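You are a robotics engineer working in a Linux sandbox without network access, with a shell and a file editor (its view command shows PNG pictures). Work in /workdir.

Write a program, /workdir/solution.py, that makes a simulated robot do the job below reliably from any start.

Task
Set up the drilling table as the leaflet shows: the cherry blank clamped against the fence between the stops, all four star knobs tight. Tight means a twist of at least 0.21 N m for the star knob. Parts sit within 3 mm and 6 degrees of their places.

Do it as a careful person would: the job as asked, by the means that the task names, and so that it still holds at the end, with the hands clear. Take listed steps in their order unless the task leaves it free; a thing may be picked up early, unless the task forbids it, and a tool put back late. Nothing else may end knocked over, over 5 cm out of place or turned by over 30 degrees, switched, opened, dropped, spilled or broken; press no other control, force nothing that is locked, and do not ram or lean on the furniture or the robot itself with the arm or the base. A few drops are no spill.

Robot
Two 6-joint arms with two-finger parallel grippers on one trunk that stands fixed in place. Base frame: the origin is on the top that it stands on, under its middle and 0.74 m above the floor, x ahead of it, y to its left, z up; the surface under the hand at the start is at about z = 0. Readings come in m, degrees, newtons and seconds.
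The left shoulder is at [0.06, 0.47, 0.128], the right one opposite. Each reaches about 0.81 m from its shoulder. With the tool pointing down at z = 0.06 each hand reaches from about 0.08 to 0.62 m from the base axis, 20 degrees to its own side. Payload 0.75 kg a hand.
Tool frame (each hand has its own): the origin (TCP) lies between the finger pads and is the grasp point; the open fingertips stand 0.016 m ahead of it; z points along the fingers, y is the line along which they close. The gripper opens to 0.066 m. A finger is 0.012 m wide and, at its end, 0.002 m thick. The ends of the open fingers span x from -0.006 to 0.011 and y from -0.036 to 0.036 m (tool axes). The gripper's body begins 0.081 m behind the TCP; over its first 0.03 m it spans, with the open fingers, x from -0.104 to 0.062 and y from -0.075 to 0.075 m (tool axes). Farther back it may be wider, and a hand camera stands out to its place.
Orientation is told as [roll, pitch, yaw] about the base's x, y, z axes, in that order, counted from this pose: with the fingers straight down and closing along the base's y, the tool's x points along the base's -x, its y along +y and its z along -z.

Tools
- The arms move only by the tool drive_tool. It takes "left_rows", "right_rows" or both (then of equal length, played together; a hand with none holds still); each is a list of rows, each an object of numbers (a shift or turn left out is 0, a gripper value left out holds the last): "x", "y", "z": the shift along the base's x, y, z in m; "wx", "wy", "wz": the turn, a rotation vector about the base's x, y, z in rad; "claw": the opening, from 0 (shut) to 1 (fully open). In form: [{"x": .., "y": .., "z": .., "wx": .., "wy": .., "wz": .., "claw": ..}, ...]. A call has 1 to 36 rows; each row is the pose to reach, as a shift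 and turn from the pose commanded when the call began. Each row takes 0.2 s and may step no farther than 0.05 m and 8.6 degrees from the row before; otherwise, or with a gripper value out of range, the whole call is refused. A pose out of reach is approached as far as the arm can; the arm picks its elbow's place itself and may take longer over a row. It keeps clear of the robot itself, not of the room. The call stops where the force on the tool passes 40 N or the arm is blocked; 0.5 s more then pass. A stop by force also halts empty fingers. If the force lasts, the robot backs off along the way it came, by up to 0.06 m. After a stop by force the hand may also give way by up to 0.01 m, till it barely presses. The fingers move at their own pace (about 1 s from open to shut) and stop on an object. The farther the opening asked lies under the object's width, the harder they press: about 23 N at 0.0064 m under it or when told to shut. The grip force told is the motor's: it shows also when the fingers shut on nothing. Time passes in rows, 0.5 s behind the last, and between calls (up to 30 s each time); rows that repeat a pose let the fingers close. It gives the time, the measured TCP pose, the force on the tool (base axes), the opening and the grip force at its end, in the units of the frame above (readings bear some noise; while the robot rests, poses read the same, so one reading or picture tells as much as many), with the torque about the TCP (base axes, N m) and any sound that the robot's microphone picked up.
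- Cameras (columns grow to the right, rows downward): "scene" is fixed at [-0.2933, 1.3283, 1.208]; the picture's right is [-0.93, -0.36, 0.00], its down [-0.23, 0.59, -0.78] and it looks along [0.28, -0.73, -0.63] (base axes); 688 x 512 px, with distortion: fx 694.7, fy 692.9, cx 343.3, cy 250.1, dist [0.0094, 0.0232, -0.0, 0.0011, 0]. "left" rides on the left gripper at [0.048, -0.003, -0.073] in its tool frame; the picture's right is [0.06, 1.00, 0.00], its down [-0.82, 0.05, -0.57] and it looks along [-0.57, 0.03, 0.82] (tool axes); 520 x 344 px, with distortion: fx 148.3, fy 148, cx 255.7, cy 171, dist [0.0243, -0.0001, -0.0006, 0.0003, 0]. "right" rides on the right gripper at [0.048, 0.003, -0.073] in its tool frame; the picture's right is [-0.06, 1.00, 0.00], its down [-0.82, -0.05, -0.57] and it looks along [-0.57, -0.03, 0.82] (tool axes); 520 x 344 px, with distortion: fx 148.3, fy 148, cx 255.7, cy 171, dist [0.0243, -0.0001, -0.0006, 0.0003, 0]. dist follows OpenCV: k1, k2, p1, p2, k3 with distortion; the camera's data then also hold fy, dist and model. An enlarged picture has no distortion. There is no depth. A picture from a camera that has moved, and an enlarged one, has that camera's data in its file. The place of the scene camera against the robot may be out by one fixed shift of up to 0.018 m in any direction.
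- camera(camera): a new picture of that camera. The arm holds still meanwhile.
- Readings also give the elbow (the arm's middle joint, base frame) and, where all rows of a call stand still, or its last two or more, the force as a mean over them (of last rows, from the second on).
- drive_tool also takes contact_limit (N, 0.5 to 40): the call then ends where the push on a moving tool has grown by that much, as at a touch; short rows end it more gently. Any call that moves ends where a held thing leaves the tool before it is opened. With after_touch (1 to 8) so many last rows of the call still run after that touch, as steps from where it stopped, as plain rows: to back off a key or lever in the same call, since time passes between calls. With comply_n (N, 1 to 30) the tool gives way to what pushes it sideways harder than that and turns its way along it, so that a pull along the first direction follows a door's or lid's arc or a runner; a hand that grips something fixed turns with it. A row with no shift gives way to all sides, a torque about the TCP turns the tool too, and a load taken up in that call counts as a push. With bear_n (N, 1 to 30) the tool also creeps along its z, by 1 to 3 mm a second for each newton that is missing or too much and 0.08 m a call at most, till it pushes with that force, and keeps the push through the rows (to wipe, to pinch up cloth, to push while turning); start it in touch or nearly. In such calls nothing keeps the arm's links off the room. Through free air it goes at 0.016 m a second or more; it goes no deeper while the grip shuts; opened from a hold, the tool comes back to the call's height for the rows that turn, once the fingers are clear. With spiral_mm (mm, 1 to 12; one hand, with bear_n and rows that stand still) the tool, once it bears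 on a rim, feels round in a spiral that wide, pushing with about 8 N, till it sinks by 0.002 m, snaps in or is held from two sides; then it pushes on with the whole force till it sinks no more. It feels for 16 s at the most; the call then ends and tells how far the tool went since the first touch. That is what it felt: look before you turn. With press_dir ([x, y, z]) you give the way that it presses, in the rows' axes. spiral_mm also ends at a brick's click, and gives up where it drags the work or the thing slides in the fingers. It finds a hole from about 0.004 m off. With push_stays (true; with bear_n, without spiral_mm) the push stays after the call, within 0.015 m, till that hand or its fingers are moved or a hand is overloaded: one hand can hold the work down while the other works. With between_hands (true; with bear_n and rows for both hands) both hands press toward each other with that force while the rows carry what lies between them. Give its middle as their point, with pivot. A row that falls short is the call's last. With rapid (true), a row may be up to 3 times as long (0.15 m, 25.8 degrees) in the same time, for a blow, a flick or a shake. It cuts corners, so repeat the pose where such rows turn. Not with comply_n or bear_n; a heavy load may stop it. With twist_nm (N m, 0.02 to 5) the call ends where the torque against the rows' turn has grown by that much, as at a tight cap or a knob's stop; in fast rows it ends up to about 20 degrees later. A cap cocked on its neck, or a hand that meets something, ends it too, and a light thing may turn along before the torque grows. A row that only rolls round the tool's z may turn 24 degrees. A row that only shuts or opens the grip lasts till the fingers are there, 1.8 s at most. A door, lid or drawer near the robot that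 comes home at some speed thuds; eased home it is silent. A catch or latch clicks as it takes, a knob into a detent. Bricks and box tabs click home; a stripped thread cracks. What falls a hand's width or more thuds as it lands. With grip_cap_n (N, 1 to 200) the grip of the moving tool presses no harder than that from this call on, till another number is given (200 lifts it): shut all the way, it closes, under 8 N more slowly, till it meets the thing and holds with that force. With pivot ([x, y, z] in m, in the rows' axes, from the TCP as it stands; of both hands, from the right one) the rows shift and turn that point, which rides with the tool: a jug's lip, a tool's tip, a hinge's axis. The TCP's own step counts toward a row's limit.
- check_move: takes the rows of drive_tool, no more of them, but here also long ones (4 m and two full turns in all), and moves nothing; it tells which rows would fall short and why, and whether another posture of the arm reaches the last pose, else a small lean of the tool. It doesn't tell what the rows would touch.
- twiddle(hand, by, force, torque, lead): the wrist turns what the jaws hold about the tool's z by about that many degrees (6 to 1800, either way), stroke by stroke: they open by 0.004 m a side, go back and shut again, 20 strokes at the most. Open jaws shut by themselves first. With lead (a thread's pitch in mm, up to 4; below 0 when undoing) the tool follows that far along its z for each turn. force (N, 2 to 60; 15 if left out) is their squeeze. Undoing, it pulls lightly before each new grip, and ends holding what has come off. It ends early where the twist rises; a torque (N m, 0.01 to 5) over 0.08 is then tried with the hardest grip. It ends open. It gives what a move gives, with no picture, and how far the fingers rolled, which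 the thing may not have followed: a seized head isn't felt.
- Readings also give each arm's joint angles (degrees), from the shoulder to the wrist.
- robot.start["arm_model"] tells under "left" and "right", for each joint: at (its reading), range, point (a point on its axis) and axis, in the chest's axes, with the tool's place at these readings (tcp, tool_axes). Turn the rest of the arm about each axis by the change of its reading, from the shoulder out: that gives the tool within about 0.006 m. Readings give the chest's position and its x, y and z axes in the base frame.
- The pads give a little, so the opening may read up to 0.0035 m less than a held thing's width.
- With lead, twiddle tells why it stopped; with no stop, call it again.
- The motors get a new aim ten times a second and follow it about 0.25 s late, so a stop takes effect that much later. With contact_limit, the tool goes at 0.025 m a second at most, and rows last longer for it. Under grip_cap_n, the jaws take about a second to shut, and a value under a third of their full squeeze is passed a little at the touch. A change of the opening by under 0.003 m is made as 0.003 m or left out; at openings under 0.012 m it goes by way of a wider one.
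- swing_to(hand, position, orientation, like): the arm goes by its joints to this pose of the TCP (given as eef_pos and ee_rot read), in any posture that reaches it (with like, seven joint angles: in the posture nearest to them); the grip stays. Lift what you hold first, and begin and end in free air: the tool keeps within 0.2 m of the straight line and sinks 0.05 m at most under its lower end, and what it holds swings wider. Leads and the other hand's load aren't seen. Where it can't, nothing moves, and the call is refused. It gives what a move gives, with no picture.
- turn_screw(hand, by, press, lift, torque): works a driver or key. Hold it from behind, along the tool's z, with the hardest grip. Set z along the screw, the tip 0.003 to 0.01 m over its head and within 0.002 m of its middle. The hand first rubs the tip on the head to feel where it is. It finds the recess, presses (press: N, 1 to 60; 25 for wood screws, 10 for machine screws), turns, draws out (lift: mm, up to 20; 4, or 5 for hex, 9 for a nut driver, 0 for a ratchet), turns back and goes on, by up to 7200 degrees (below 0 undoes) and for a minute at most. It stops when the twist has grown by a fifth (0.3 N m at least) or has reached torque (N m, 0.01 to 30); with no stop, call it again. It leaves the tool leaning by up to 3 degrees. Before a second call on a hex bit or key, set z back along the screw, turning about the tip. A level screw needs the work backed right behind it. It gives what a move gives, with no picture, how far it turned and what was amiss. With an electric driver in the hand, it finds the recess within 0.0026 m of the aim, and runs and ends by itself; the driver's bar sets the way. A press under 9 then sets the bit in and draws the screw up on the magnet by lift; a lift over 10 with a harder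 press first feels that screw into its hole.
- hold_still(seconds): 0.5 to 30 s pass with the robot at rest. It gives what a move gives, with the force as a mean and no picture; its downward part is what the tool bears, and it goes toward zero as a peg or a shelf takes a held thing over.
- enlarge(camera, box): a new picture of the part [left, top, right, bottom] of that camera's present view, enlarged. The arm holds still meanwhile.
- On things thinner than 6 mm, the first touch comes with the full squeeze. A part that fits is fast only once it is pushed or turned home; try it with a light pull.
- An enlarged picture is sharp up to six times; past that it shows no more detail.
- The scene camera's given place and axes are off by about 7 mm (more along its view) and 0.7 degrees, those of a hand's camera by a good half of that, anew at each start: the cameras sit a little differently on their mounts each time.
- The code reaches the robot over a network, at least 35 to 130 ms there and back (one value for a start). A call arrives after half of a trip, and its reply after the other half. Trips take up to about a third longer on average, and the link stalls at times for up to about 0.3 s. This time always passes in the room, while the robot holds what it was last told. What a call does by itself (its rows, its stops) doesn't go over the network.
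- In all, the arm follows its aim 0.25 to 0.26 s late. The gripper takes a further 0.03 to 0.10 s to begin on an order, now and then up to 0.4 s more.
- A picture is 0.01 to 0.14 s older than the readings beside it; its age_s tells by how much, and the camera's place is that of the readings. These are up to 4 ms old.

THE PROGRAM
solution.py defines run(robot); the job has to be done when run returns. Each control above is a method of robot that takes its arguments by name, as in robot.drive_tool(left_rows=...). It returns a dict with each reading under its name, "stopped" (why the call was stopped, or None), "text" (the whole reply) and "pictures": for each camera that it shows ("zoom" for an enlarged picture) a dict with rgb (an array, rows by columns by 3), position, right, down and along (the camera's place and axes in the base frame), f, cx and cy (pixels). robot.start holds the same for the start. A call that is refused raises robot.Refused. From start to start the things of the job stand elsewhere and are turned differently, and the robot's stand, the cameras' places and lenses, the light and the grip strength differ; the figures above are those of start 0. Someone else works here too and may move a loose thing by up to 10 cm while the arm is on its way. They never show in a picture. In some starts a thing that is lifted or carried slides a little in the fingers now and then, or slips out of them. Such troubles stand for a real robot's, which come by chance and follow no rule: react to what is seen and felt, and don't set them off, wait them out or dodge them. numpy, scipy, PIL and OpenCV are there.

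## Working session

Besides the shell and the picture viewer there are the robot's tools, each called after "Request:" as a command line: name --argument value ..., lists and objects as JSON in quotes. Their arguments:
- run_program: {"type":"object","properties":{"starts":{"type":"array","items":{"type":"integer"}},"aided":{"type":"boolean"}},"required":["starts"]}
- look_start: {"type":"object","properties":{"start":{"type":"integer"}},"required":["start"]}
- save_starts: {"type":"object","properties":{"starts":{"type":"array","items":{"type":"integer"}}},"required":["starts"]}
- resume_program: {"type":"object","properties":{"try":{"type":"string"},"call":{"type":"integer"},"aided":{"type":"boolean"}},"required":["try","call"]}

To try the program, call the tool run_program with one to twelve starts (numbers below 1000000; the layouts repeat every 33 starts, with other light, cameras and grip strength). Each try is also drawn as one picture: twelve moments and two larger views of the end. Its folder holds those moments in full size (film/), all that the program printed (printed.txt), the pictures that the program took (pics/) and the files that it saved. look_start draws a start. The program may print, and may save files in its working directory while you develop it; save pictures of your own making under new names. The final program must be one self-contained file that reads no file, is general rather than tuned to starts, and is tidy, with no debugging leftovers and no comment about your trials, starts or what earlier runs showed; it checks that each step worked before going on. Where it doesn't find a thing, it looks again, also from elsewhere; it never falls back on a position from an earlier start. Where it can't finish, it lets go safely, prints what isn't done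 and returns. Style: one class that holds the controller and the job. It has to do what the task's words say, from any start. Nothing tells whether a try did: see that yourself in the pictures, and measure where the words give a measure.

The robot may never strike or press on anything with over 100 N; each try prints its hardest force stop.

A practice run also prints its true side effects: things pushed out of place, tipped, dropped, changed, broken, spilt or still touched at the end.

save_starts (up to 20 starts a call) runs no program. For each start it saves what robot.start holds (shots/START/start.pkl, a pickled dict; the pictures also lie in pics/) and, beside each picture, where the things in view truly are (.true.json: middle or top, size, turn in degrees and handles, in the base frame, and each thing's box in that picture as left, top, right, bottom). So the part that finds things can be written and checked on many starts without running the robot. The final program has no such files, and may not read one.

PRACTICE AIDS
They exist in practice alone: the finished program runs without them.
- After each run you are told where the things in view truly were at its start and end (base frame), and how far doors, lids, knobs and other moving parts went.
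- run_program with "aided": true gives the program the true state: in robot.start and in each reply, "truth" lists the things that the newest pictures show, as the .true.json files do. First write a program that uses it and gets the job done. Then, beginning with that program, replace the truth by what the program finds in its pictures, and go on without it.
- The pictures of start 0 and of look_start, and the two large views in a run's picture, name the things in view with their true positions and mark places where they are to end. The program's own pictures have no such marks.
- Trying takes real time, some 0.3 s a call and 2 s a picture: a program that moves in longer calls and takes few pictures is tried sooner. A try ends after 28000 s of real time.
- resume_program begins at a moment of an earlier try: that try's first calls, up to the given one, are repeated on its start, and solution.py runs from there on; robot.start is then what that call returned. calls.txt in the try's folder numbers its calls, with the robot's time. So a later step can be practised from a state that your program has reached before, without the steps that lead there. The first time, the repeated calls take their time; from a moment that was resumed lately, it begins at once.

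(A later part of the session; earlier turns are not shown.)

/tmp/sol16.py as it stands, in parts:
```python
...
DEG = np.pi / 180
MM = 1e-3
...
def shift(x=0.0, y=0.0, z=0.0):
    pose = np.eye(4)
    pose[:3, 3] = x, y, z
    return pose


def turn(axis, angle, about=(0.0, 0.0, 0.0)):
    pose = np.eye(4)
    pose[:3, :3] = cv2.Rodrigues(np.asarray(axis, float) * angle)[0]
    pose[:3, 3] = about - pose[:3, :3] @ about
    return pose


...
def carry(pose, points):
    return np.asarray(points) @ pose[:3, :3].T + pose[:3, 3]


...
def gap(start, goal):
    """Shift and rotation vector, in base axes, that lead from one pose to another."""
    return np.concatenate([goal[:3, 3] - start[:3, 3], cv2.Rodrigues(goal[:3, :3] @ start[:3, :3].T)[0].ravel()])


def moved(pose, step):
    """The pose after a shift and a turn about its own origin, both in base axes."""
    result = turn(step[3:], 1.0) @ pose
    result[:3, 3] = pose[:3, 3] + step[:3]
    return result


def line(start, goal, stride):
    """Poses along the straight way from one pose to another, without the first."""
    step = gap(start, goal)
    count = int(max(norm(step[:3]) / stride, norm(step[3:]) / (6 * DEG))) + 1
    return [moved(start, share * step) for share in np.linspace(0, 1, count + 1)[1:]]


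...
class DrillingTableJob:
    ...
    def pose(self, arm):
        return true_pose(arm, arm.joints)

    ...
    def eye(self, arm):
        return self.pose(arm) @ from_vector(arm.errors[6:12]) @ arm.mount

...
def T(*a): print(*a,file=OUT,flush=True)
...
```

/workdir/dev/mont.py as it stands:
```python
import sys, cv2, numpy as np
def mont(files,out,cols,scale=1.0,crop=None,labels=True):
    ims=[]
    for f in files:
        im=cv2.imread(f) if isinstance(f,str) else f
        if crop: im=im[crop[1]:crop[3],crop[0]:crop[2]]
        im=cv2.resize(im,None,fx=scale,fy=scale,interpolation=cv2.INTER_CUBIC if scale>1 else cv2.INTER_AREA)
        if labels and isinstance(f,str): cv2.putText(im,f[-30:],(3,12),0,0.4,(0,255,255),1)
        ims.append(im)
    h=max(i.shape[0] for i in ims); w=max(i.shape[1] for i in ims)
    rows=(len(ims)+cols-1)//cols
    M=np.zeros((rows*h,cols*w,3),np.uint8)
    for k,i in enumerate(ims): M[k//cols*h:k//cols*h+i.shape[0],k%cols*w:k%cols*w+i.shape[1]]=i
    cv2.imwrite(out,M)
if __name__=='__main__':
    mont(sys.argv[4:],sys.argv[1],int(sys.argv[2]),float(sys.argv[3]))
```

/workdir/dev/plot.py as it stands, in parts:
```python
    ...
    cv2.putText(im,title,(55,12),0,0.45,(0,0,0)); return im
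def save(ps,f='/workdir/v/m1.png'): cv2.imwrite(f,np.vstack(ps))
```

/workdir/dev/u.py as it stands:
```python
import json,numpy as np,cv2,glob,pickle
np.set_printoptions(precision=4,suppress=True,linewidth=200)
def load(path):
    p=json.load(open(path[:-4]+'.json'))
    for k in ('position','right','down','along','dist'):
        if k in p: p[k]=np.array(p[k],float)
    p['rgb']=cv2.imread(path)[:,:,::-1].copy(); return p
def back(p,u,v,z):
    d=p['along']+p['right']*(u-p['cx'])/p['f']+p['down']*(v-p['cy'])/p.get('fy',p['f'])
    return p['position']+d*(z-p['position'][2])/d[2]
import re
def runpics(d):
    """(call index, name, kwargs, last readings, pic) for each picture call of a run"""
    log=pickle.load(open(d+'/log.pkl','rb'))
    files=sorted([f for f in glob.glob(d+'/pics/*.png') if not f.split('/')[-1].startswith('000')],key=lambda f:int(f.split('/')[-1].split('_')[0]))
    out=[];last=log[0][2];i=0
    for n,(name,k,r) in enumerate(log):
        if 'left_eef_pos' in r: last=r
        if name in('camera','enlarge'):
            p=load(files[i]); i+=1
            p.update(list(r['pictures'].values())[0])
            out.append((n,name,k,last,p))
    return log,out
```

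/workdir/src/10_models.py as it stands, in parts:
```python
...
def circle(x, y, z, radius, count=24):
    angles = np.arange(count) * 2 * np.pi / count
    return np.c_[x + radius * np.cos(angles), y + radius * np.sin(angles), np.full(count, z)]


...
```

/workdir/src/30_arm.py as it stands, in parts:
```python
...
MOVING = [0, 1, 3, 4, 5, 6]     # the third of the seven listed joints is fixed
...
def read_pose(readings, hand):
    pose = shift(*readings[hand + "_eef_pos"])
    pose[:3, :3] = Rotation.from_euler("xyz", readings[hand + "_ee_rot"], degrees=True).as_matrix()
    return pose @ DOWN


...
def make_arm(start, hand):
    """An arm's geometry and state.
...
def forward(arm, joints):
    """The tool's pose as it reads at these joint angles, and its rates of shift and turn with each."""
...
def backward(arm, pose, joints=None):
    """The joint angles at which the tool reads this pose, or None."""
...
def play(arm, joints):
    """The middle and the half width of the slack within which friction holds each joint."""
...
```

```bash
cd /workdir; cat dev/new.py; for f in c5 c6 c7 k1 k2 k3; do echo "== $f"; head -30 dev/$f.py | cut -c1-200; done
```

```text
import sys,glob; sys.path.insert(0,'/workdir/dev')
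from u import *
from mont import mont
import time
for f in sorted(glob.glob('/workdir/src/*.py')): exec(compile(open(f).read(),f,'exec'))
def draw(view,bodies=(),others=(),scale=1,gamma=0.7,im=None,text=None):
    if im is None: im=cv2.resize((255*np.clip(view.rgb[:,:,::-1]/255,0,1)**gamma).astype(np.uint8),None,fx=scale,fy=scale,interpolation=cv2.INTER_CUBIC)
    if bodies:
        e=visible_edges(view,bodies,others)
        if len(e.points):
            pl,st=edge_peaks(view,e,3); v=(st*np.exp(-.5*(pl/.8)**2)).max(1)
            for p,x in zip(e.pixels,v): cv2.circle(im,tuple(int(round(a*16)) for a in (p+.5)*scale-.5),14,(0,255,0) if x>.3 else (0,0,255),-1,cv2.LINE_AA,4)
    if text: cv2.putText(im,text,(3,14),0,0.5,(0,255,255),1)
    return im
== c5
from lib import *
from kin import Kin,IDX
from scipy.optimize import least_squares
D=pickle.load(open('c1.pkl','rb'))
TP={0:(.395,.06),7:(.345,-.04),9:(.395,-.04)}
def calib(s,h):
    st=pickle.load(open(f'../runs/008_start{s}/log.pkl','rb'))[0][2]
    K=Kin(st,h); O=[d for d in D if d['s']==s and d['h']==h and d['share']>0.6 and d['r'][h+'_grip_width']>0.06]
    def qof(r):
        F=toolpose(r,h); return K.ik(F[:3,3],F[:3,:3],np.radians(np.array(r[h+'_joint angles'])[IDX]))
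    for d in O:
        F=toolpose(d['r'],h); d['q']=qof(d['r'])
        d['true']=shift(*TP[s],0)@inverse(d['T'])@F; d['W']=np.linalg.cholesky(np.linalg.inv(d['doubt']+np.diag([3e-4**2]*3+[(0.1*DEG)**2]*3))).T
    def pose(x,q):
        p,R=K.fk(q+x[:6]*DEG); T=np.eye(4);T[:3,:3]=R;T[:3,3]=p
        return from_vector(np.r_[x[12:15]*MM,x[15:18]*DEG])@T@from_vector(np.r_[x[6:9]*MM,x[9:12]*DEG])
    sig=np.array([4]*6+[4]*3+[.5]*3+[5]*3+[1]*3)
    x=least_squares(lambda x:np.r_[np.concatenate([d['W']@gap(pose(x,d['q']),d['true']) for d in O]),x/sig],np.zeros(18),x_scale=sig,loss='soft_l1').x
    return lambda r,p: pose(x,qof(r))@inverse(toolpose(r,h))@campose(p)
if __name__=='__main__':
    C={h:calib(0,h) for h in ('left','right')}
    parts=dict(r1=('riser',.413,-.427,-55+90,0),k=('knob',.346,-.376,-5+90,0),a1=('arm',.134,-.254,-128+90,1),a2=('arm',.067,-.151,15+90,1),r2=('riser',.121,-.045,125+90,0),f=('fence',.224,.021,3,0),t
    lab={'009':['r1']*4+['k']*4+['a1']*4+['a2']*3+['r2']*2+['f']*5+['t']*3+['s1']*3+['s2']*3+['i']*3+['b']*2+['f']*3+['t']*4,'005':['r1','k','a1','r2','f','f','t','s1','s1','t','t','t']}
    OBS={}
    for run,L in lab.items():
        log,P=runpics(f'../runs/{run}_start0'); Zs=[p for p in P if p[1]=='enlarge']
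        for l,(n,_,k,r,p) in zip(L,Zs):
            h=k['camera']; nm,x,y,a,off=parts[l]
            v=make_view(p,C[h](r,p)); T=flat(x,y,a*DEG)@shift(-0.027*off,0,0)
            tool=v.pose@inverse(campose(p))@toolpose(r,h)
== c6
from lib import *
from mont import mont
OBS=pickle.load(open('c5.pkl','rb'))
G['floor']=1
KEYS=dict(riser='tw th gz gw hr hx hy hole',arm='ny x0 xs hy hs hn hr',knob='ri r1 r2 z0 rc hr',stop='gap hb hr hy h',fence='h hy hr py pr nw nh hx',insert='h',blank='hx h',table='tw sw sd xr xf r rt 
for nm in sys.argv[1:]:
    obs=[]
    for d in OBS[nm]:
        v=make_view(d['pic'],d['pose']); o=Record(view=v,T=shift(0,0,-.0042)@d['T']@turn(Z,30*DEG*(nm=='knob')),others=[(finger_mask(0.066),d['tool'])]); M=build(nm)
        fr=o.T
        c=search(v,[(M,o.T)],fr,grid((.005,.001),(.005,.001),(0,0),(0,0),(0,0),(2*DEG,1*DEG)),o.others,blur=3)
        o.T=c[0][1]@o.T; obs.append(o)
    for rep in range(2):
        bundle(nm,obs,KEYS[nm].split(),iters=5,reach=(8,4) if rep==0 else (4,3),spread=[.004]*3+[1*DEG]*3)
    ims=[draw(o.view,o.fit.edges,o.fit.votes,scale=1) for o in obs]
    mont(ims,f'../v/b_{nm}.png',4,0.9)
    print('  z',[round(float(o.T[2,3])*1e3,1) for o in obs],'sh',[round(o.fit.share,2) for o in obs])
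== c7
from lib import *
from kin import Kin,IDX
from scipy.optimize import least_squares
D=pickle.load(open('c1.pkl','rb'))
TP={0:(.395,.06),7:(.345,-.04),9:(.395,-.04)}
for s in (0,7,9):
  st=pickle.load(open(f'../runs/008_start{s}/log.pkl','rb'))[0][2]
  print(st['chest position'],st['chest axes'])
  for h in ('left','right'):
    K=Kin(st,h); O=[d for d in D if d['s']==s and d['h']==h and d['share']>0.7 and d['r'][h+'_grip_width']>0.06]
    for d in O:
        F=toolpose(d['r'],h); d['q']=K.ik(F[:3,3],F[:3,:3],np.radians(np.array(d['r'][h+'_joint angles'])[IDX])); d['F']=F
        d['true']=shift(*TP[s],0)@inverse(d['T'])@F; d['W']=np.linalg.cholesky(np.linalg.inv(d['fit'].doubt+np.diag([3e-4**2]*3+[(0.1*DEG)**2]*3))).T
    def err(x,d):
        p,R=K.fk(d['q']+x[:6]*DEG); T=np.eye(4);T[:3,:3]=R;T[:3,3]=p
        T=from_vector(np.r_[x[12:15]*MM,x[15:18]*DEG])@T@from_vector(np.r_[x[6:9]*MM,x[9:12]*DEG])
        return gap(T,d['true'])
    for nm,sig in (('off+cam',[4]*6+[4]*3+[.5]*3+[1e-3]*6),('+base',[4]*6+[4]*3+[.5]*3+[5]*3+[1]*3)):
        r=least_squares(lambda x:np.r_[np.concatenate([d['W']@err(x,d) for d in O]),x/sig],np.zeros(18),x_scale=sig,loss='soft_l1')
        E=np.array([err(r.x,d) for d in O])/([MM]*3+[DEG]*3)
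        print(s,h,nm,len(O),'rms',np.sqrt((E**2).mean(0)).round(2),'off',r.x[:6].round(1),'cam',r.x[6:12].round(1),'base',r.x[12:].round(1))
== k1
from lib import *
from kin import Kin,IDX
def series(run,h):
    log=pickle.load(open(f'../runs/{run}/log.pkl','rb')); st=log[0][2]; K=Kin(st,h)
    cmd=toolpose(st,h); out=[]
    for name,k,r in log[1:]:
        if name!='drive_tool' or h+'_rows' not in k: continue
        row=k[h+'_rows'][-1]; cmd=moved(cmd,np.array([row.get(a,0) for a in ('x','y','z','wx','wy','wz')]))
        F=toolpose(r,h); qj=np.radians(np.array(r[h+'_joint angles'])[IDX]); q=K.ik(F[:3,3],F[:3,:3],qj); qc=K.ik(cmd[:3,3],cmd[:3,:3],q)
        J=K.fk(q,True)[2]; tau=J.T@np.r_[r[h+'_force'],r[h+'_moment']]
        bad=any('reach' in a for a in r) or r['stopped']
        out.append((q,qc-q,tau,gap(F,cmd),bool(bad),qj))
    return out
if __name__=='__main__':
  for run,h in [('006_start0','right'),('009_start0','right'),('009_start0','left')]+[(f'008_start{s}',h) for s in (0,7,9) for h in ('left','right')]:
    S=series(run,h); n=next((i for i,s in enumerate(S) if s[4]),len(S)); S=S[:n]
    if n<8: print(run,h,n); continue
    E=np.array([s[1] for s in S]); Tq=np.array([s[2] for s in S])
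    kp=[];res=[]
    for j in range(6):
        c=np.polyfit(E[:,j],Tq[:,j],1); kp.append(c[0]); res.append(np.std(Tq[:,j]-np.polyval(c,E[:,j])))
    print(run,h,n,'kp',np.round(kp,1),'res',np.round(res,2),'tau range',np.round(Tq.min(0),2),np.round(Tq.max(0),2),'ikdiff',np.abs(np.array([s[0]-s[5] for s in S])).max(0).max()/DEG)
== k2
from lib import *
from k1 import series
from plot import *
log=pickle.load(open('../runs/006_start0/log.pkl','rb'))
S=series('006_start0','right'); R=[r for n,k,r in log[1:] if n=='drive_tool' and 'right_rows' in k]
q=np.array([s[0] for s in S]); e=np.array([s[1] for s in S])
save([panel((q-q[0])/DEG,'q'),panel(e/DEG,'e'),panel([r['right_force'] for r in R],'F'),panel([r['right_moment'] for r in R],'M'),panel(np.array([s[3][:3] for s in S])*1e3,'cmd-pos')])
print(q[0]/DEG)
== k3
from lib import *
from kin import Kin,IDX
from plot import *
ps=[]
s=0
log=pickle.load(open(f'../runs/010_start{s}/log.pkl','rb')); K=Kin(log[0][2],'right'); E=[];Q=[];F=[];Tq=[]
for n,k,r in log:
    if 'q' not in k: continue
    T=toolpose(r,'right'); q=K.ik(T[:3,3],T[:3,:3],k['q']); qj=np.radians(np.array(r['right_joint angles'])[IDX])
    qc=k['q'].copy(); qc[1]=qj[1]
    p,R=K.fk(qc); C=np.eye(4);C[:3,:3]=R;C[:3,3]=p
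    az=turn(Z,-qj[0])[:3,:3]; g=gap(T,C); E.append(np.r_[az@g[:3]*1e3,az@g[3:]/DEG]); Q.append(qj-k['q']*0); F.append(r['time_s'])
E=np.array(E)[:198]; Q=np.array(Q)[:198]
save([panel(E[:,:3],'cart err mm (rad,tan,z)',W=1700,H=330),panel(E[:,3:],'deg',W=1700,H=330),panel((Q-Q[0])/DEG,'q',W=1700,H=400)])
print(np.diff(F)[:40]); print(log[40][2]['text'])
```

```bash
cd /workdir; cat dev/plot.py; cat > dev/k4.py <<'E'
from new import *
def series(run,h):
    log=pickle.load(open(f'/workdir/runs/{run}/log.pkl','rb')); st=dict(log[0][2]); arm=make_arm(st,h)
    cmd=read_pose(st,h); out=[]
    for i,(name,k,r) in enumerate(log):
        if name not in('drive_tool','twiddle') or 'refused' in r: continue
        if name=='twiddle':
            if k['hand']==h: break
            continue
        if h+'_rows' not in k: continue
        row=k[h+'_rows'][-1]; cmd=moved(cmd,np.array([row.get(a,0) for a in ('x','y','z','wx','wy','wz')]))
        F=read_pose(r,h); qj=np.radians(np.array(r[h+'_joint angles'])[MOVING]); q=backward(arm,F,qj)
        bad=any('reach' in a for a in r) or r['stopped']
        if bad: print('bad',i,r['stopped'],[a for a in r if 'reach' in a]); break
        qc=backward(arm,cmd,q)
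        if q is None or qc is None: print('noik',i); continue
        J=forward(arm,q)[1]; tau=J.T@np.r_[r[h+'_force'],r[h+'_moment']]
        out.append(Record(i=i,q=q,qj=qj,e=qc-q,tau=tau,g=gap(F,cmd),J=J,F=np.r_[r[h+'_force'],r[h+'_moment']],arm=arm,n=len(k[h+'_rows']),cmd=cmd,pose=F))
    return out
def scatter(xs,ys,title,W=420,H=320,c=None):
    im=np.full((H,W,3),255,np.uint8); xs=np.asarray(xs);ys=np.asarray(ys)
    x0,x1,y0,y1=xs.min(),xs.max(),ys.min(),ys.max()
    P=lambda x,y:(int(20+(x-x0)/(x1-x0+1e-9)*(W-30)),int(H-20-(y-y0)/(y1-y0+1e-9)*(H-45)))
    cv2.line(im,P(x0,0),P(x1,0),(200,200,200)); cv2.line(im,P(0,y0),P(0,y1),(200,200,200))
    for n,(x,y) in enumerate(zip(xs,ys)):
        t=n/len(xs) if c is None else c[n]; cv2.circle(im,P(x,y),2,(int(255*(1-t)),0,int(255*t)),-1)
    cv2.putText(im,f'{title} x[{x0:.2f},{x1:.2f}] y[{y0:.2f},{y1:.2f}]',(3,14),0,0.42,(0,0,0),1); return im
if __name__=='__main__':
    S=series(sys.argv[1],sys.argv[2]); print(len(S))
    E=np.array([s.e for s in S])/DEG; Tq=np.array([s.tau for s in S])
    mont([scatter(E[:,j],Tq[:,j],f'j{j} e vs tau') for j in range(6)],'/workdir/v/m1.png',3,1.0)
E
cd dev; python3 k4.py 017_start1 right
```

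```text
import cv2,numpy as np
COL=[(200,0,0),(0,140,0),(0,0,220),(200,150,0),(180,0,180),(0,160,220),(0,0,0)]
def panel(Y,title='',x=None,W=1200,H=220,line=True):
    Y=np.array(Y,float); Y=Y[:,None] if Y.ndim==1 else Y; x=np.arange(len(Y)) if x is None else np.array(x,float)
    im=np.full((H,W,3),255,np.uint8); lo,hi=np.nanmin(Y),np.nanmax(Y); hi+=1e-9
    px=lambda v:(50+(v-x.min())/(np.ptp(x)+1e-9)*(W-60)); py=lambda v:H-15-(v-lo)/(hi-lo)*(H-30)
    for lim,vert in (((lo,hi),0),((x.min(),x.max()),1)):
        st=10**np.floor(np.log10((lim[1]-lim[0]+1e-9)/3)); st*=1 if (lim[1]-lim[0])/st<9 else 2 if (lim[1]-lim[0])/st<18 else 5
        for t in np.arange(np.ceil(lim[0]/st),lim[1]/st)*st:
            if vert: cv2.line(im,(int(px(t)),0),(int(px(t)),H),(225,)*3); cv2.putText(im,f'{t:g}',(int(px(t)),H-2),0,0.35,(0,0,0))
            else: cv2.line(im,(45,int(py(t))),(W,int(py(t))),(225,)*3); cv2.putText(im,f'{t:.3g}',(2,int(py(t))+4),0,0.38,(0,0,0))
    for j in range(Y.shape[1]):
        P=np.c_[px(x),py(Y[:,j])].astype(np.int32)
        if line: cv2.polylines(im,[P],False,COL[j%7],1,cv2.LINE_AA)
        for p in P: cv2.circle(im,tuple(map(int,p)),2,COL[j%7],-1)
        cv2.putText(im,str(j),(200+15*j,12),0,0.45,COL[j%7],2)
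    cv2.putText(im,title,(55,12),0,0.45,(0,0,0)); return im
def save(ps,f='/workdir/v/m1.png'): cv2.imwrite(f,np.vstack(ps))Traceback (most recent call last):
  File "/workdir/dev/k4.py", line 1, in <module>
    from new import *
  File "/workdir/dev/new.py", line 5, in <module>
    for f in sorted(glob.glob('/workdir/src/*.py')): exec(compile(open(f).read(),f,'exec'))
                                                          ~~~~~~~^^^^^^^^^^^^^^^^^^^^^^^^^
  File "/workdir/src/50_pick.py", line 4
    def options(self, model, poses, rise, without=None):
IndentationError: unexpected indent
```

View /workdir/v/m1.png

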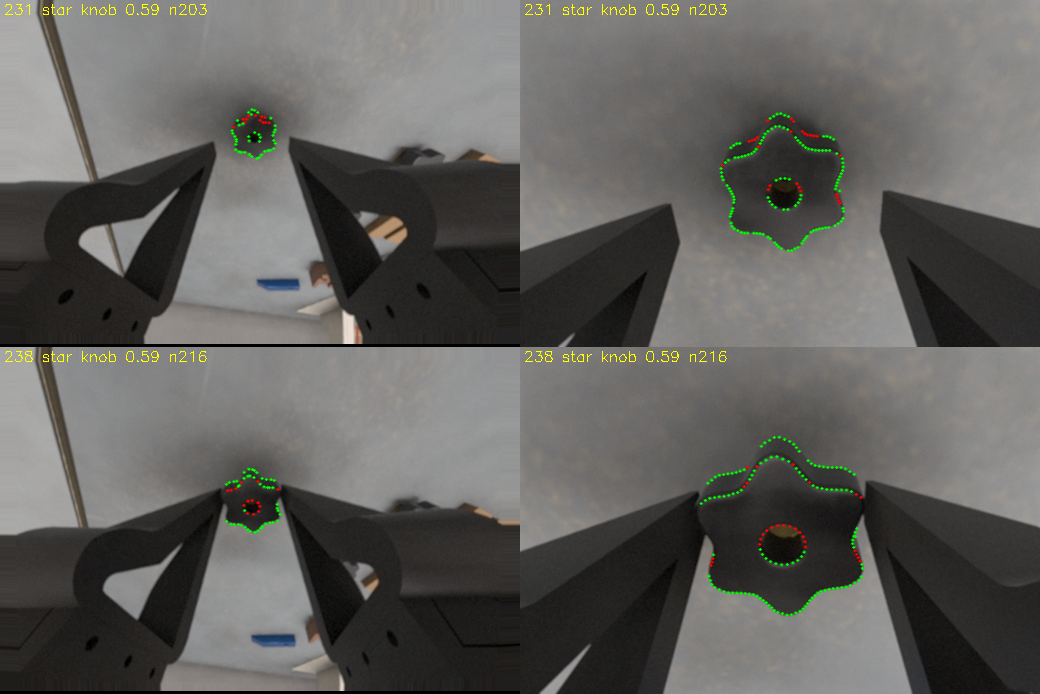

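```bash
cd /workdir/dev; sed -i "s#^for f in sorted(glob.glob('/workdir/src/\*.py')): exec.*#exec(compile(''.join(open(f).read() for f in sorted(glob.glob('/workdir/src/*.py'))),'src','exec'))#" new.py; python3 k4.py 017_start1 right
```

```text
236
```

View /workdir/v/m1.png

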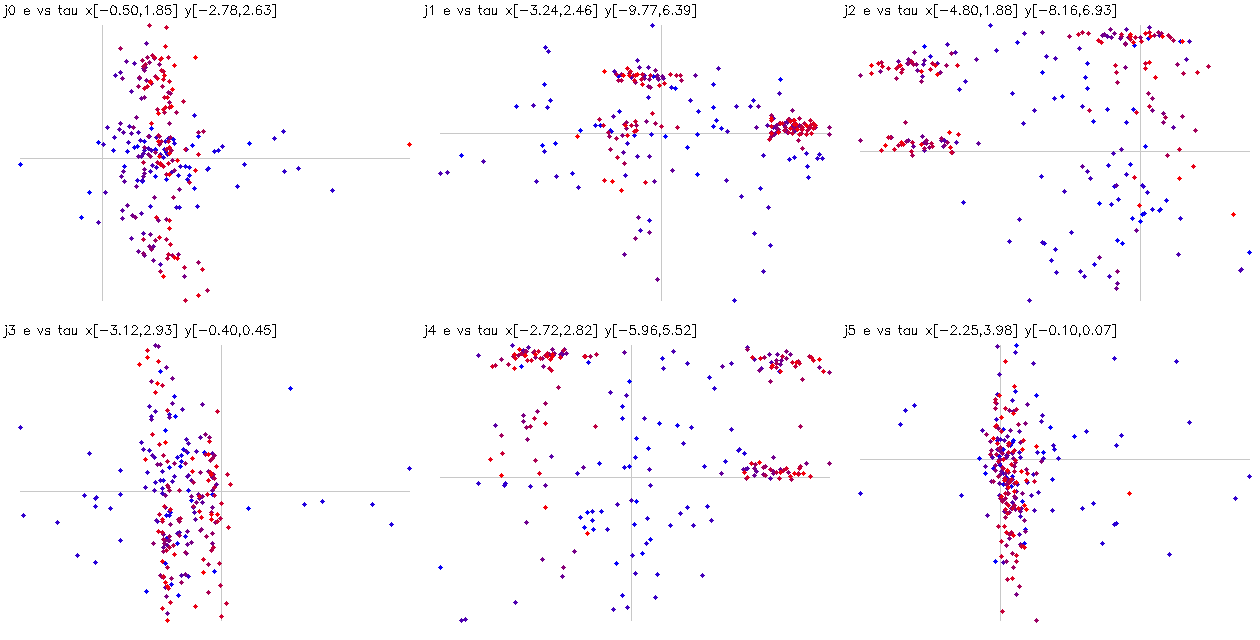

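```bash
cd /workdir/dev; cat > k5.py <<'E'
from k4 import *
from scipy.optimize import least_squares
S=series(sys.argv[1],sys.argv[2]); arm=S[0].arm
def lever(s,back):
    p=carry(s.pose,-back*Z)-s.pose[:3,3]
    return s.J[:3]+np.cross(s.J[3:].T,p).T
def es(x):
    # constant offset of the command: shift in base axes, turn in tool axes
    out=[]
    for s in S:
        c=shift(*x[:3]*MM)@s.cmd@turn(x[3:6]*DEG,1.0); q=backward(arm,c,s.q+s.e)
        out.append(q-s.q if q is not None else s.e)
    return np.array(out)/DEG
mid=np.array([play(arm,s.q)[0] for s in S])/DEG; half=np.array([play(arm,s.q)[1] for s in S])/DEG
r=least_squares(lambda x:((es(x)-mid)/half).ravel(),np.zeros(6),loss='soft_l1',diff_step=None,x_scale=1,jac='2-point',max_nfev=8) if 0 else None
x=np.zeros(6)
for it in range(3):
    e0=es(x); Jx=np.stack([(es(x+0.5*np.eye(6)[k])-e0)/0.5 for k in range(6)],-1)
    w=1/half; A=(Jx*w[...,None]).reshape(-1,6); b=((mid-e0)*w).ravel(); x=x+np.linalg.lstsq(A,b,rcond=None)[0]
print(x.round(2)); E=es(x)-mid
ims=[]
for back in (0.2,0.0):
    Tq=np.array([lever(s,back).T@s.F[:3] for s in S])
    ims+=[scatter(E[:,j],Tq[:,j],f'back {back} j{j}') for j in range(3)]
Tq=np.array([s.J[3:].T@s.F[3:] for s in S]); ims+=[scatter(E[:,j],Tq[:,j],f'M j{j}') for j in range(3,6)]
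mont(ims,'/workdir/v/m1.png',3,1.0)
E
python3 k5.py 017_start1 right
```

```text
[-1.91 -2.28  5.69 -0.9  -0.31  0.01]
```

View /workdir/v/m1.png

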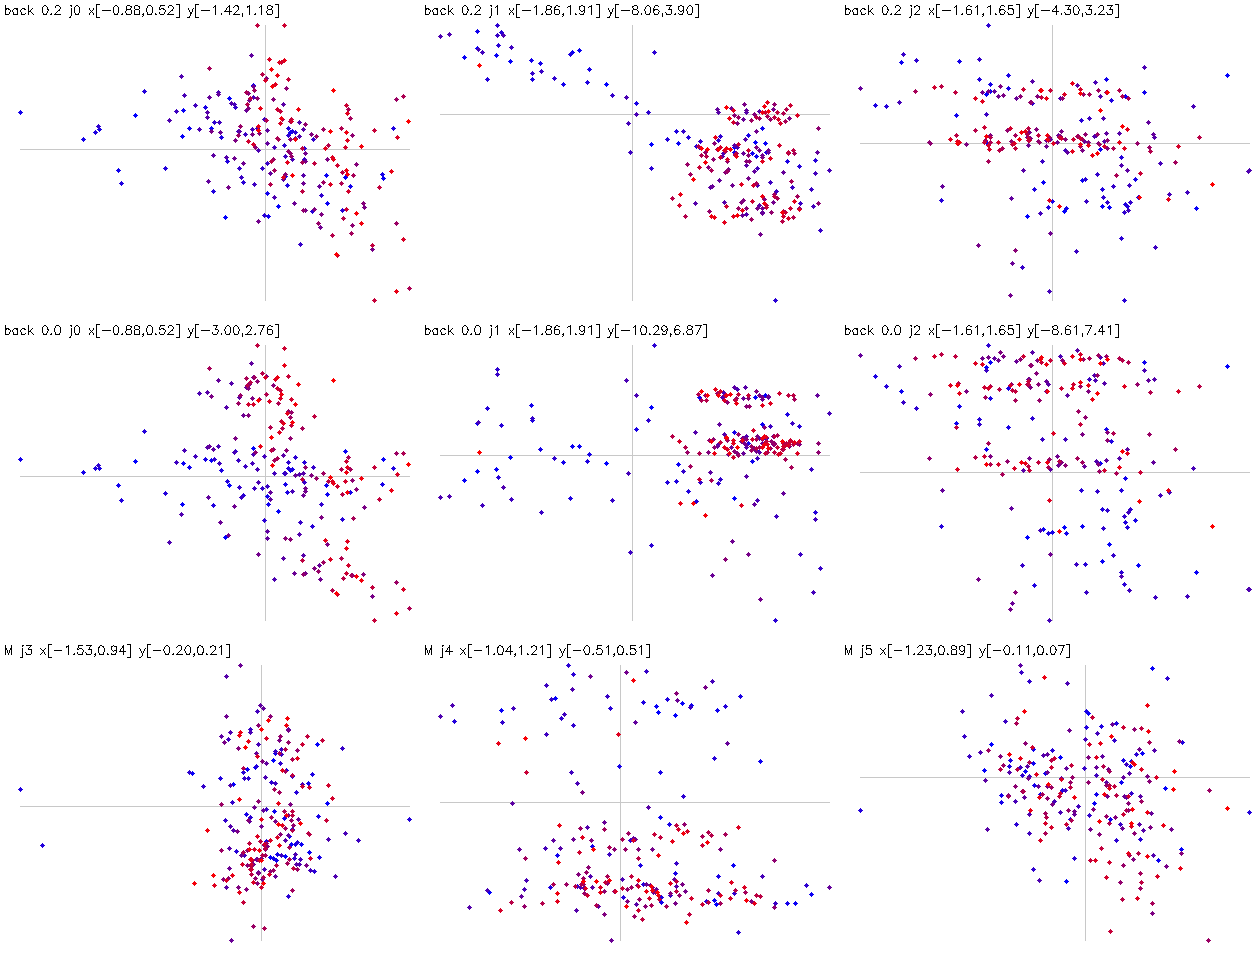

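```bash
cd /workdir/dev; cat > k6.py <<'E'
from k4 import *
S=series(sys.argv[1],sys.argv[2]); arm=S[0].arm; lo,hi=int(sys.argv[3]),int(sys.argv[4])
x=np.array([float(a) for a in sys.argv[5].split(',')]) if len(sys.argv)>5 else np.zeros(6)
np.set_printoptions(linewidth=200,suppress=True,formatter={'float':lambda v:'%6.2f'%v})
prev=None
for s in S:
    c=shift(*x[:3]*MM)@s.cmd@turn(x[3:6]*DEG,1.0); qc=backward(arm,c,s.q+s.e)
    if lo<=s.i<=hi and prev is not None: print(s.i,s.n,'dq',(s.q-prev[0])[[0,1,2,4]]/DEG,'e',(qc-s.q)[[0,1,2,4]]/DEG,'cmd-pos',(turn(Z,-s.q[0])[:3,:3]@gap(s.pose,c)[:3])/MM,'F',(turn(Z,-s.q[0])[:3,:3]@s.F[:3]).round().astype(int).tolist(),'q',(s.q[[1,2]]/DEG).round().astype(int).tolist())
    prev=s.q,qc
E
python3 k6.py 017_start1 right 190 345 0,0,6,0,0,0
```

```text
192 20 dq [ 33.31  16.78  39.10 -80.26] e [  0.51   0.50  -0.82  -0.00] cmd-pos [  2.31  -0.86  -0.31] F [2, -2, 5] q [-10, 153]
195 2 dq [  1.40   3.03   1.48   5.45] e [  0.81   0.54  -0.67   0.13] cmd-pos [  1.31  -0.52  -1.29] F [3, -2, 6] q [-7, 154]
196 2 dq [  0.31   6.06   1.04   6.09] e [  0.85   0.42  -0.66  -0.12] cmd-pos [  1.41  -0.73  -0.92] F [3, -1, 8] q [-1, 156]
197 1 dq [  0.22   0.28   0.05   0.48] e [  0.63   0.14  -0.71  -0.61] cmd-pos [  1.95   0.40   0.08] F [-1, -1, 6] q [0, 156]
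198 4 dq [ -0.51  -9.46  -1.59  -9.68] e [  0.55  -1.27  -1.89  -0.40] cmd-pos [  9.40  -0.52  14.09] F [-1, 3, -9] q [-10, 154]
201 26 dq [ 11.71  60.93 -112.01  25.55] e [  0.37   1.40  -4.09   2.19] cmd-pos [  4.87   1.45   8.34] F [6, 0, 5] q [51, 42]
204 1 dq [  0.04   0.62  -1.01  -0.04] e [  0.43   1.35  -4.75   2.26] cmd-pos [  6.06   2.10  14.03] F [-27, 0, -2] q [52, 41]
207 1 dq [  0.02   0.00  -0.01   0.16] e [  0.57  -1.62  -2.95   1.76] cmd-pos [  2.43   2.87  38.52] F [16, -1, -3] q [52, 41]
208 1 dq [  0.24  -0.05   1.40  -1.10] e [  0.46  -1.71  -2.78   1.52] cmd-pos [  3.21   1.57  39.11] F [31, -1, 1] q [52, 42]
209 2 dq [ -0.16   0.22   0.72  -1.02] e [  0.21   0.91  -2.36   1.24] cmd-pos [  3.18  -0.98   3.54] F [1, -1, 14] q [52, 43]
210 1 dq [  0.12  -0.10   0.21  -0.26] e [  0.29  -0.29  -2.38   1.26] cmd-pos [  3.43   0.32  18.80] F [16, -1, 7] q [52, 43]
213 1 dq [ -0.03  -0.15   0.32  -0.26] e [  0.40  -0.22  -3.57   2.25] cmd-pos [  4.10   1.01  24.58] F [-21, 0, -9] q [52, 44]
214 1 dq [  0.02   0.05  -0.37   0.32] e [  0.37  -0.28  -3.19   1.93] cmd-pos [  3.82   0.70  23.18] F [-12, 0, -3] q [52, 43]
215 3 dq [ -0.02  -0.47  -4.50   5.17] e [  0.36  -1.41  -4.78   2.94] cmd-pos [  2.07  -0.34  47.26] F [-3, 0, -8] q [51, 39]
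218 28 dq [-47.09 -77.65  74.05  50.28] e [  0.72  -0.42  -0.52   0.79] cmd-pos [ -1.98  -0.05   4.38] F [9, 1, 6] q [-26, 113]
290 13 dq [ 29.36   2.99  36.69 -57.85] e [  1.03   1.27  -0.61  -0.10] cmd-pos [  2.67   0.26  -2.10] F [1, 1, 6] q [-23, 149]
293 1 dq [  0.97   1.89   0.92  -1.77] e [  1.38   1.24  -0.49  -0.07] cmd-pos [  1.84   1.65  -2.59] F [1, -2, 7] q [-22, 150]
294 2 dq [  0.06   4.77   2.34  -6.57] e [  1.08   0.95  -0.46  -0.35] cmd-pos [  2.68  -0.28  -1.50] F [1, 2, 7] q [-17, 153]
295 1 dq [ -0.10   0.16   0.28  -0.74] e [  1.18   0.79  -0.74   0.39] cmd-pos [  2.48   0.27  -0.30] F [0, -1, 4] q [-17, 153]
296 4 dq [  0.24  -6.80  -3.82  10.68] e [  1.09  -0.50  -1.69   0.87] cmd-pos [  8.34  -0.58  10.30] F [0, -1, -10] q [-23, 149]
299 24 dq [ 10.42  65.95 -104.33  36.52] e [  0.50  -0.34  -2.67   1.31] cmd-pos [  3.39   1.53  19.32] F [18, 0, 5] q [43, 45]
302 3 dq [  0.18   2.16   0.94  -1.20] e [  0.45   1.62  -3.44   1.87] cmd-pos [  4.53   3.08   2.30] F [7, -2, 11] q [45, 46]
305 2 dq [  0.13  -0.01  -0.94   1.36] e [  0.47  -1.42  -4.56   2.08] cmd-pos [  6.69   1.28  41.96] F [-6, 0, -8] q [45, 45]
306 1 dq [  0.05  -0.97   1.96  -3.17] e [  0.23  -1.12  -2.76   1.57] cmd-pos [  3.59  -0.91  28.12] F [27, 0, 5] q [44, 47]
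307 1 dq [ -0.04  -0.19   0.38  -0.19] e [  0.33   1.50  -3.16   2.57] cmd-pos [  1.54   0.34   1.18] F [-13, 0, 2] q [43, 47]
308 1 dq [ -0.02   0.31  -0.68   0.66] e [  0.24   1.35  -3.70   1.99] cmd-pos [  5.09  -0.49   6.86] F [-26, 0, -2] q [44, 47]
309 1 dq [  0.01   0.04  -0.06   0.01] e [  0.25   1.38  -2.86   2.05] cmd-pos [  2.22   1.26   1.08] F [9, 0, 10] q [44, 46]
310 1 dq [  0.16  -0.04   0.07  -0.09] e [  0.39  -0.25  -2.20   1.25] cmd-pos [  3.03   1.21  15.47] F [20, 0, 9] q [44, 47]
311 1 dq [ -0.15   0.46  -0.88   0.67] e [  0.00   1.13  -2.84   1.64] cmd-pos [  3.46  -2.99   4.13] F [-24, 1, -2] q [44, 46]
312 1 dq [ -0.01  -0.38   0.71  -0.53] e [  0.29  -1.44  -2.37   1.18] cmd-pos [  3.58  -0.11  29.37] F [29, -1, 4] q [44, 46]
313 1 dq [  0.14  -0.12   0.24  -0.17] e [  0.15   1.17  -2.46   1.42] cmd-pos [  3.09  -2.41   1.64] F [0, 0, 6] q [44, 47]
314 1 dq [ -0.15   0.77  -1.50   1.09] e [  0.07   1.02  -3.09   1.39] cmd-pos [  4.99  -1.66   7.08] F [-11, 1, 1] q [45, 45]
315 1 dq [ -0.06  -0.69   1.33  -0.96] e [  0.32  -1.74  -1.84   0.97] cmd-pos [  2.66  -0.37  29.46] F [30, 1, 4] q [44, 46]
316 1 dq [  0.21  -0.09   0.22  -0.05] e [  0.35   1.58  -3.27   2.30] cmd-pos [  2.68   0.27   1.32] F [6, 0, 6] q [44, 47]
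317 1 dq [ -0.31  -0.03   0.07  -0.12] e [  0.28   1.50  -3.09   2.17] cmd-pos [  2.55   0.33   1.09] F [19, 0, 13] q [44, 47]
318 1 dq [  0.11  -0.09   0.17  -0.16] e [  0.21  -0.31  -2.08   1.19] cmd-pos [  2.89  -1.23  15.43] F [4, 1, 2] q [44, 47]
319 1 dq [  0.23   0.35  -0.65   0.28] e [  0.41   1.79  -4.59   2.63] cmd-pos [  5.63   1.89   7.01] F [-25, 0, -4] q [44, 46]
320 1 dq [ -0.27  -0.02  -0.01   0.02] e [  0.16  -1.78  -1.79   1.02] cmd-pos [  2.28  -0.03  29.41] F [5, 1, -3] q [44, 46]
321 1 dq [ -0.03   0.04  -0.07   0.16] e [  0.03   0.96  -2.08   1.42] cmd-pos [  1.87  -3.33   1.42] F [-3, 1, 5] q [44, 46]
324 1 dq [ -0.02  -0.11  -1.01   0.51] e [  0.29  -0.14  -2.83   1.18] cmd-pos [  4.81  -0.22  18.41] F [-18, 0, -6] q [44, 45]
325 1 dq [  0.01   0.09  -0.41   0.22] e [  0.28  -0.23  -2.42   0.95] cmd-pos [  4.23  -0.32  17.01] F [-18, 1, -7] q [44, 45]
326 3 dq [  0.00   0.87  -6.93   6.46] e [  0.30   1.28  -3.98   2.14] cmd-pos [  3.46  -0.91   9.04] F [-27, 0, -8] q [45, 38]
329 14 dq [ -5.72   5.23  -6.67   7.23] e [  0.07  -0.14  -1.37  -0.09] cmd-pos [  3.58  -1.49   9.14] F [-28, 0, -7] q [50, 31]
332 4 dq [  0.31  -1.65   9.93  -8.21] e [  0.35  -3.14   0.41  -1.16] cmd-pos [  3.15   1.82  31.56] F [32, -1, 3] q [48, 41]
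333 1 dq [ -0.16  -0.32   0.57  -0.23] e [ -0.03  -3.05   0.41  -1.23] cmd-pos [  3.72  -2.04  30.66] F [32, 0, 3] q [48, 42]
334 1 dq [ -0.04  -0.53   1.06  -0.76] e [  0.02  -2.52  -0.66  -0.47] cmd-pos [  4.29  -2.17  30.66] F [29, 1, 2] q [48, 43]
335 24 dq [ 10.18  -0.13   0.25  -0.41] e [  0.23   1.71  -4.45   2.81] cmd-pos [  4.01   0.49   6.95] F [-29, 0, 0] q [47, 43]
336 1 dq [ -0.00  -0.00  -0.02   0.02] e [  0.23   1.71  -4.43   2.80] cmd-pos [  4.01   0.49   6.85] F [-2, 0, -1] q [47, 43]
337 25 dq [-10.30   1.32  -2.07   1.61] e [  0.19  -0.40  -0.89  -0.39] cmd-pos [  4.18  -0.52   9.29] F [-28, 1, -4] q [49, 41]
339 1 dq [  0.02   0.26  -0.46   0.64] e [  0.17  -0.66  -0.44  -1.03] cmd-pos [  5.06  -1.91   9.49] F [-28, 0, -1] q [49, 40]
340 24 dq [ 10.34   0.36  -0.71   0.37] e [  0.25   1.76  -4.94   3.00] cmd-pos [  4.18   0.55   8.97] F [-27, 0, -1] q [49, 40]
341 1 dq [ -0.00   0.06  -0.13   0.10] e [  0.25   1.70  -4.81   2.90] cmd-pos [  4.12   0.63   8.87] F [-3, 0, -1] q [49, 40]
342 25 dq [-10.11  -1.71   3.06  -2.81] e [  0.10  -0.18  -1.43   0.15] cmd-pos [  4.09  -1.13   9.86] F [-27, 1, -6] q [48, 43]
344 1 dq [  0.00  -0.01   0.08   0.16] e [  0.10  -0.16  -1.51  -0.01] cmd-pos [  4.89  -2.60   9.96] F [-5, 1, 2] q [48, 43]
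345 24 dq [ 10.25   0.42  -0.66   0.48] e [  0.17   1.94  -5.06   3.18] cmd-pos [  4.27   1.01   7.45] F [-27, -1, 0] q [48, 42]
```

```bash
cd /workdir/dev; cat > k7.py <<'E'
from new import *
from k4 import scatter
from scipy.optimize import least_squares
np.set_printoptions(linewidth=200,suppress=True,precision=2)
def calls(run,h):
    log=pickle.load(open(f'/workdir/runs/{run}/log.pkl','rb')); st=dict(log[0][2]); arm=make_arm(st,h)
    cmd=read_pose(st,h); out=[]; q=backward(arm,cmd,arm.zero.copy())
    for i,(name,k,r) in enumerate(log):
        if name=='twiddle' and k['hand']==h: break
        if name!='drive_tool' or 'refused' in r or h+'_rows' not in k: continue
        rows=[moved(cmd,np.array([row.get(a,0) for a in ('x','y','z','wx','wy','wz')])) for row in k[h+'_rows']]; cmd=rows[-1]
        if any('reach' in a for a in r) or r['stopped']: break
        qj=np.radians(np.array(r[h+'_joint angles'])[MOVING]); q1=backward(arm,read_pose(r,h),qj)
        out.append(Record(i=i,q0=q,q=q1,qj=qj,rows=rows[-8:],grip=r[h+'_finger_force']>5,F=r[h+'_force'])); q=q1
    return arm,out
def levers(arm,q):
    pose=np.eye(4); P=[];A=[]
    for axis,point,angle in zip(arm.axes,arm.points,q-arm.zero):
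        A.append(pose[:3,:3]@axis); P.append(carry(pose,point)); pose=pose@turn(axis,angle,point)
    pose=pose@arm.tool; pts=[P[2],P[4],pose[:3,3]]
    # torque of a unit weight at elbow, wrist, tcp about each joint
    return np.array([[np.cross(p-P[j],-Z)@A[j] if j<(2,4,5)[k] else 0 for k,p in enumerate(pts)] for j in range(6)])
if __name__=='__main__':
  for run,h in [a.split(':') for a in sys.argv[1:]]:
    arm,C=calls(run,h); print(run,h,len(C),'ik-joint diff',np.abs(np.array([c.q-c.qj for c in C])).max(0)/DEG, np.mean([c.q-c.qj for c in C],0)/DEG)
    C=[c for c in C if not c.grip]
    x=np.r_[0,0,6,0,0,0.]
    for c in C: c.L=levers(arm,c.q)
    for it in range(3):
        for c in C:
            q=c.q; c.qc=[]
            for row in c.rows[::-1][:2]:
                p=shift(*x[:3]*MM)@row@turn(x[3:6]*DEG,1.0); q=backward(arm,p,q); c.qc.append(q)
                if len(c.qc)==1: c.D=np.linalg.solve(forward(arm,q)[1],block_diag(np.eye(3)*MM,p[:3,:3]*DEG))/DEG
            c.e=(c.qc[0]-c.q)/DEG
            d=(c.qc[0]-c.qc[1])/DEG if len(c.qc)>1 else (c.q-c.q0)/DEG
            c.s=np.sign(d)*(np.abs(d)>0.4)*(np.abs(c.q-c.q0)>0.5*DEG)
        e=np.array([c.e for c in C]); D=np.array([c.D for c in C]); s=np.array([c.s for c in C]); L=np.array([c.L for c in C])
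        def res(p):
            m=np.array([p[6],p[7],1.0]); tq=L@m; g=p[8:14]; h0=p[14:20]; h1=p[20:26]
            r=(e+D@p[:6]-(-g*tq+s*(h0+h1*np.abs(g*tq))))*(s!=0)
            return np.r_[r.ravel()/0.05,p[:6]*0.01,(p[20:26]-0.3)*0.3,p[8:14]*0.02,p[6:8]*.02]
        r=least_squares(res,np.r_[np.zeros(6),1,1,np.ones(6),np.full(6,0.3),np.full(6,0.3)],loss='soft_l1'); p=r.x; x=x+p[:6]
    R=res(p)[:e.size].reshape(e.shape)*0.05
    print(' offset',x,'mass',p[6:8],'g',p[8:14],'\n h0',p[14:20],'h1',p[20:26],'\n n',(s!=0).sum(0),'mad',np.array([np.median(np.abs(R[s[:,j]!=0,j])) for j in range(6)]),'rms',np.sqrt((R**2).sum(0)/(s!=0).sum(0)))
    tq=L@np.array([p[6],p[7],1.0])
    mont([scatter(tq[s[:,j]!=0,j] if j in(1,2,3,4) else np.arange((s[:,j]!=0).sum()),(e+D@p[:6])[s[:,j]!=0,j],f'j{j}',c=(s[s[:,j]!=0,j]+1)/2) for j in range(6)],'/workdir/v/m1.png',3,1.0)
E
python3 k7.py 014_start0:left 014_start0:right 015_start1:left 015_start1:right 017_start1:left 017_start1:right
```

```text
014_start0 left 23 ik-joint diff [0.07 0.1  0.2  0.08 0.12 0.12] [-0.01 -0.    0.02 -0.01 -0.03 -0.01]Traceback (most recent call last):
  File "/workdir/dev/k7.py", line 34, in <module>
    if len(c.qc)==1: c.D=np.linalg.solve(forward(arm,q)[1],block_diag(np.eye(3)*MM,p[:3,:3]*DEG))/DEG
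                                         ~~~~~~~^^^^^^^
  File "src", line 680, in forward
TypeError: unsupported operand type(s) for -: 'NoneType' and 'float'
```

View /workdir/v/m1.png

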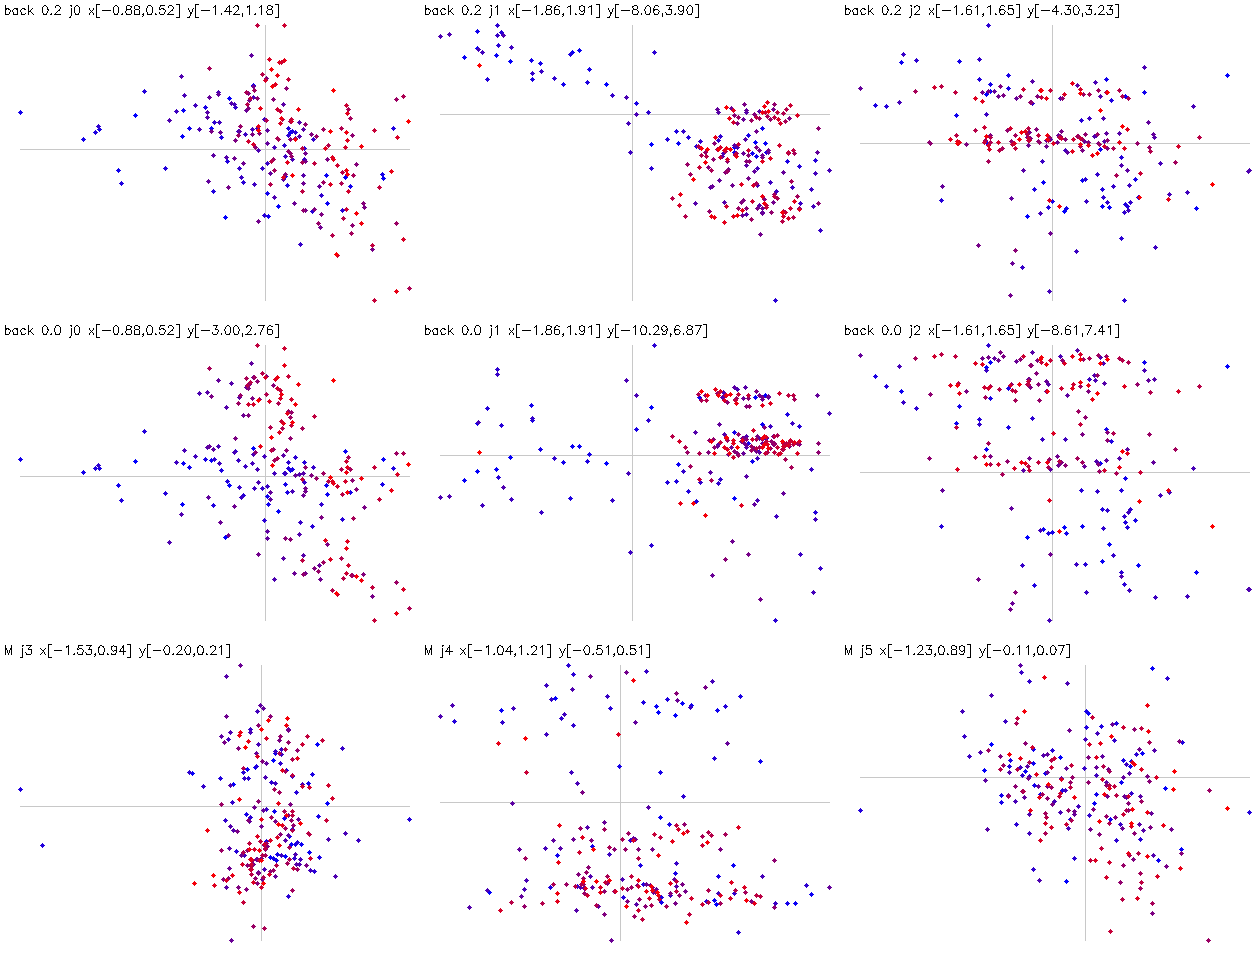

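```bash
cd /workdir/dev; python3 - <<'E'
s=open('k7.py').read()
s=s.replace("q=backward(arm,p,q); c.qc.append(q)","q=backward(arm,p,q); c.ok=q is not None and (c.ok or not c.qc); q=c.q if q is None else q; c.qc.append(q)")
s=s.replace("q=c.q; c.qc=[]","q=c.q; c.qc=[]; c.ok=True")
s=s.replace("c.s=np.sign(d)*","c.s=c.ok*np.sign(d)*")
open('k7.py','w').write(s)
E
python3 k7.py 014_start0:left 014_start0:right 015_start1:left 015_start1:right 017_start1:left 017_start1:right && echo drawn
```

```text
014_start0 left 23 ik-joint diff [0.07 0.1  0.2  0.08 0.12 0.12] [-0.01 -0.    0.02 -0.01 -0.03 -0.01]
 offset [-69.71 -31.78 -13.85  -1.88   3.86  -0.15] mass [ 8.59 12.99] g [ 0.   17.09 -1.08  0.    1.64  0.  ] 
 h0 [   0.3  -104.11    1.96    0.3     2.99    0.3 ] h1 [0.3  1.87 2.14 0.3  0.31 0.3 ] 
 n [0 4 4 0 4 0] mad [ nan 0.01 0.02  nan 0.    nan] rms [ nan 0.01 0.03  nan 0.    nan]
numpy/_core/fromnumeric.py:3860: RuntimeWarning: Mean of empty slice.
  return _methods._mean(a, axis=axis, dtype=dtype,
numpy/_core/_methods.py:144: RuntimeWarning: invalid value encountered in scalar divide
  ret = ret.dtype.type(ret / rcount)
/workdir/dev/k7.py:45: RuntimeWarning: invalid value encountered in divide
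  print(' offset',x,'mass',p[6:8],'g',p[8:14],'\n h0',p[14:20],'h1',p[20:26],'\n n',(s!=0).sum(0),'mad',np.array([np.median(np.abs(R[s[:,j]!=0,j])) for j in range(6)]),'rms',np.sqrt((R**2).sum(0)/(s!=0).sum(0)))
Traceback (most recent call last):
  File "/workdir/dev/k7.py", line 47, in <module>
    mont([scatter(tq[s[:,j]!=0,j] if j in(1,2,3,4) else np.arange((s[:,j]!=0).sum()),(e+D@p[:6])[s[:,j]!=0,j],f'j{j}',c=(s[s[:,j]!=0,j]+1)/2) for j in range(6)],'/workdir/v/m1.png',3,1.0)
          ~~~~~~~^^^^^^^^^^^^^^^^^^^^^^^^^^^^^^^^^^^^^^^^^^^^^^^^^^^^^^^^^^^^^^^^^^^^^^^^^^^^^^^^^^^^^^^^^^^^^^^^^^^^^^^^^^^^^^^^^^^^^^^^^^^^
  File "/workdir/dev/k4.py", line 22, in scatter
    x0,x1,y0,y1=xs.min(),xs.max(),ys.min(),ys.max()
                ~~~~~~^^
ValueError: zero-size array to reduction operation minimum which has no identity
```

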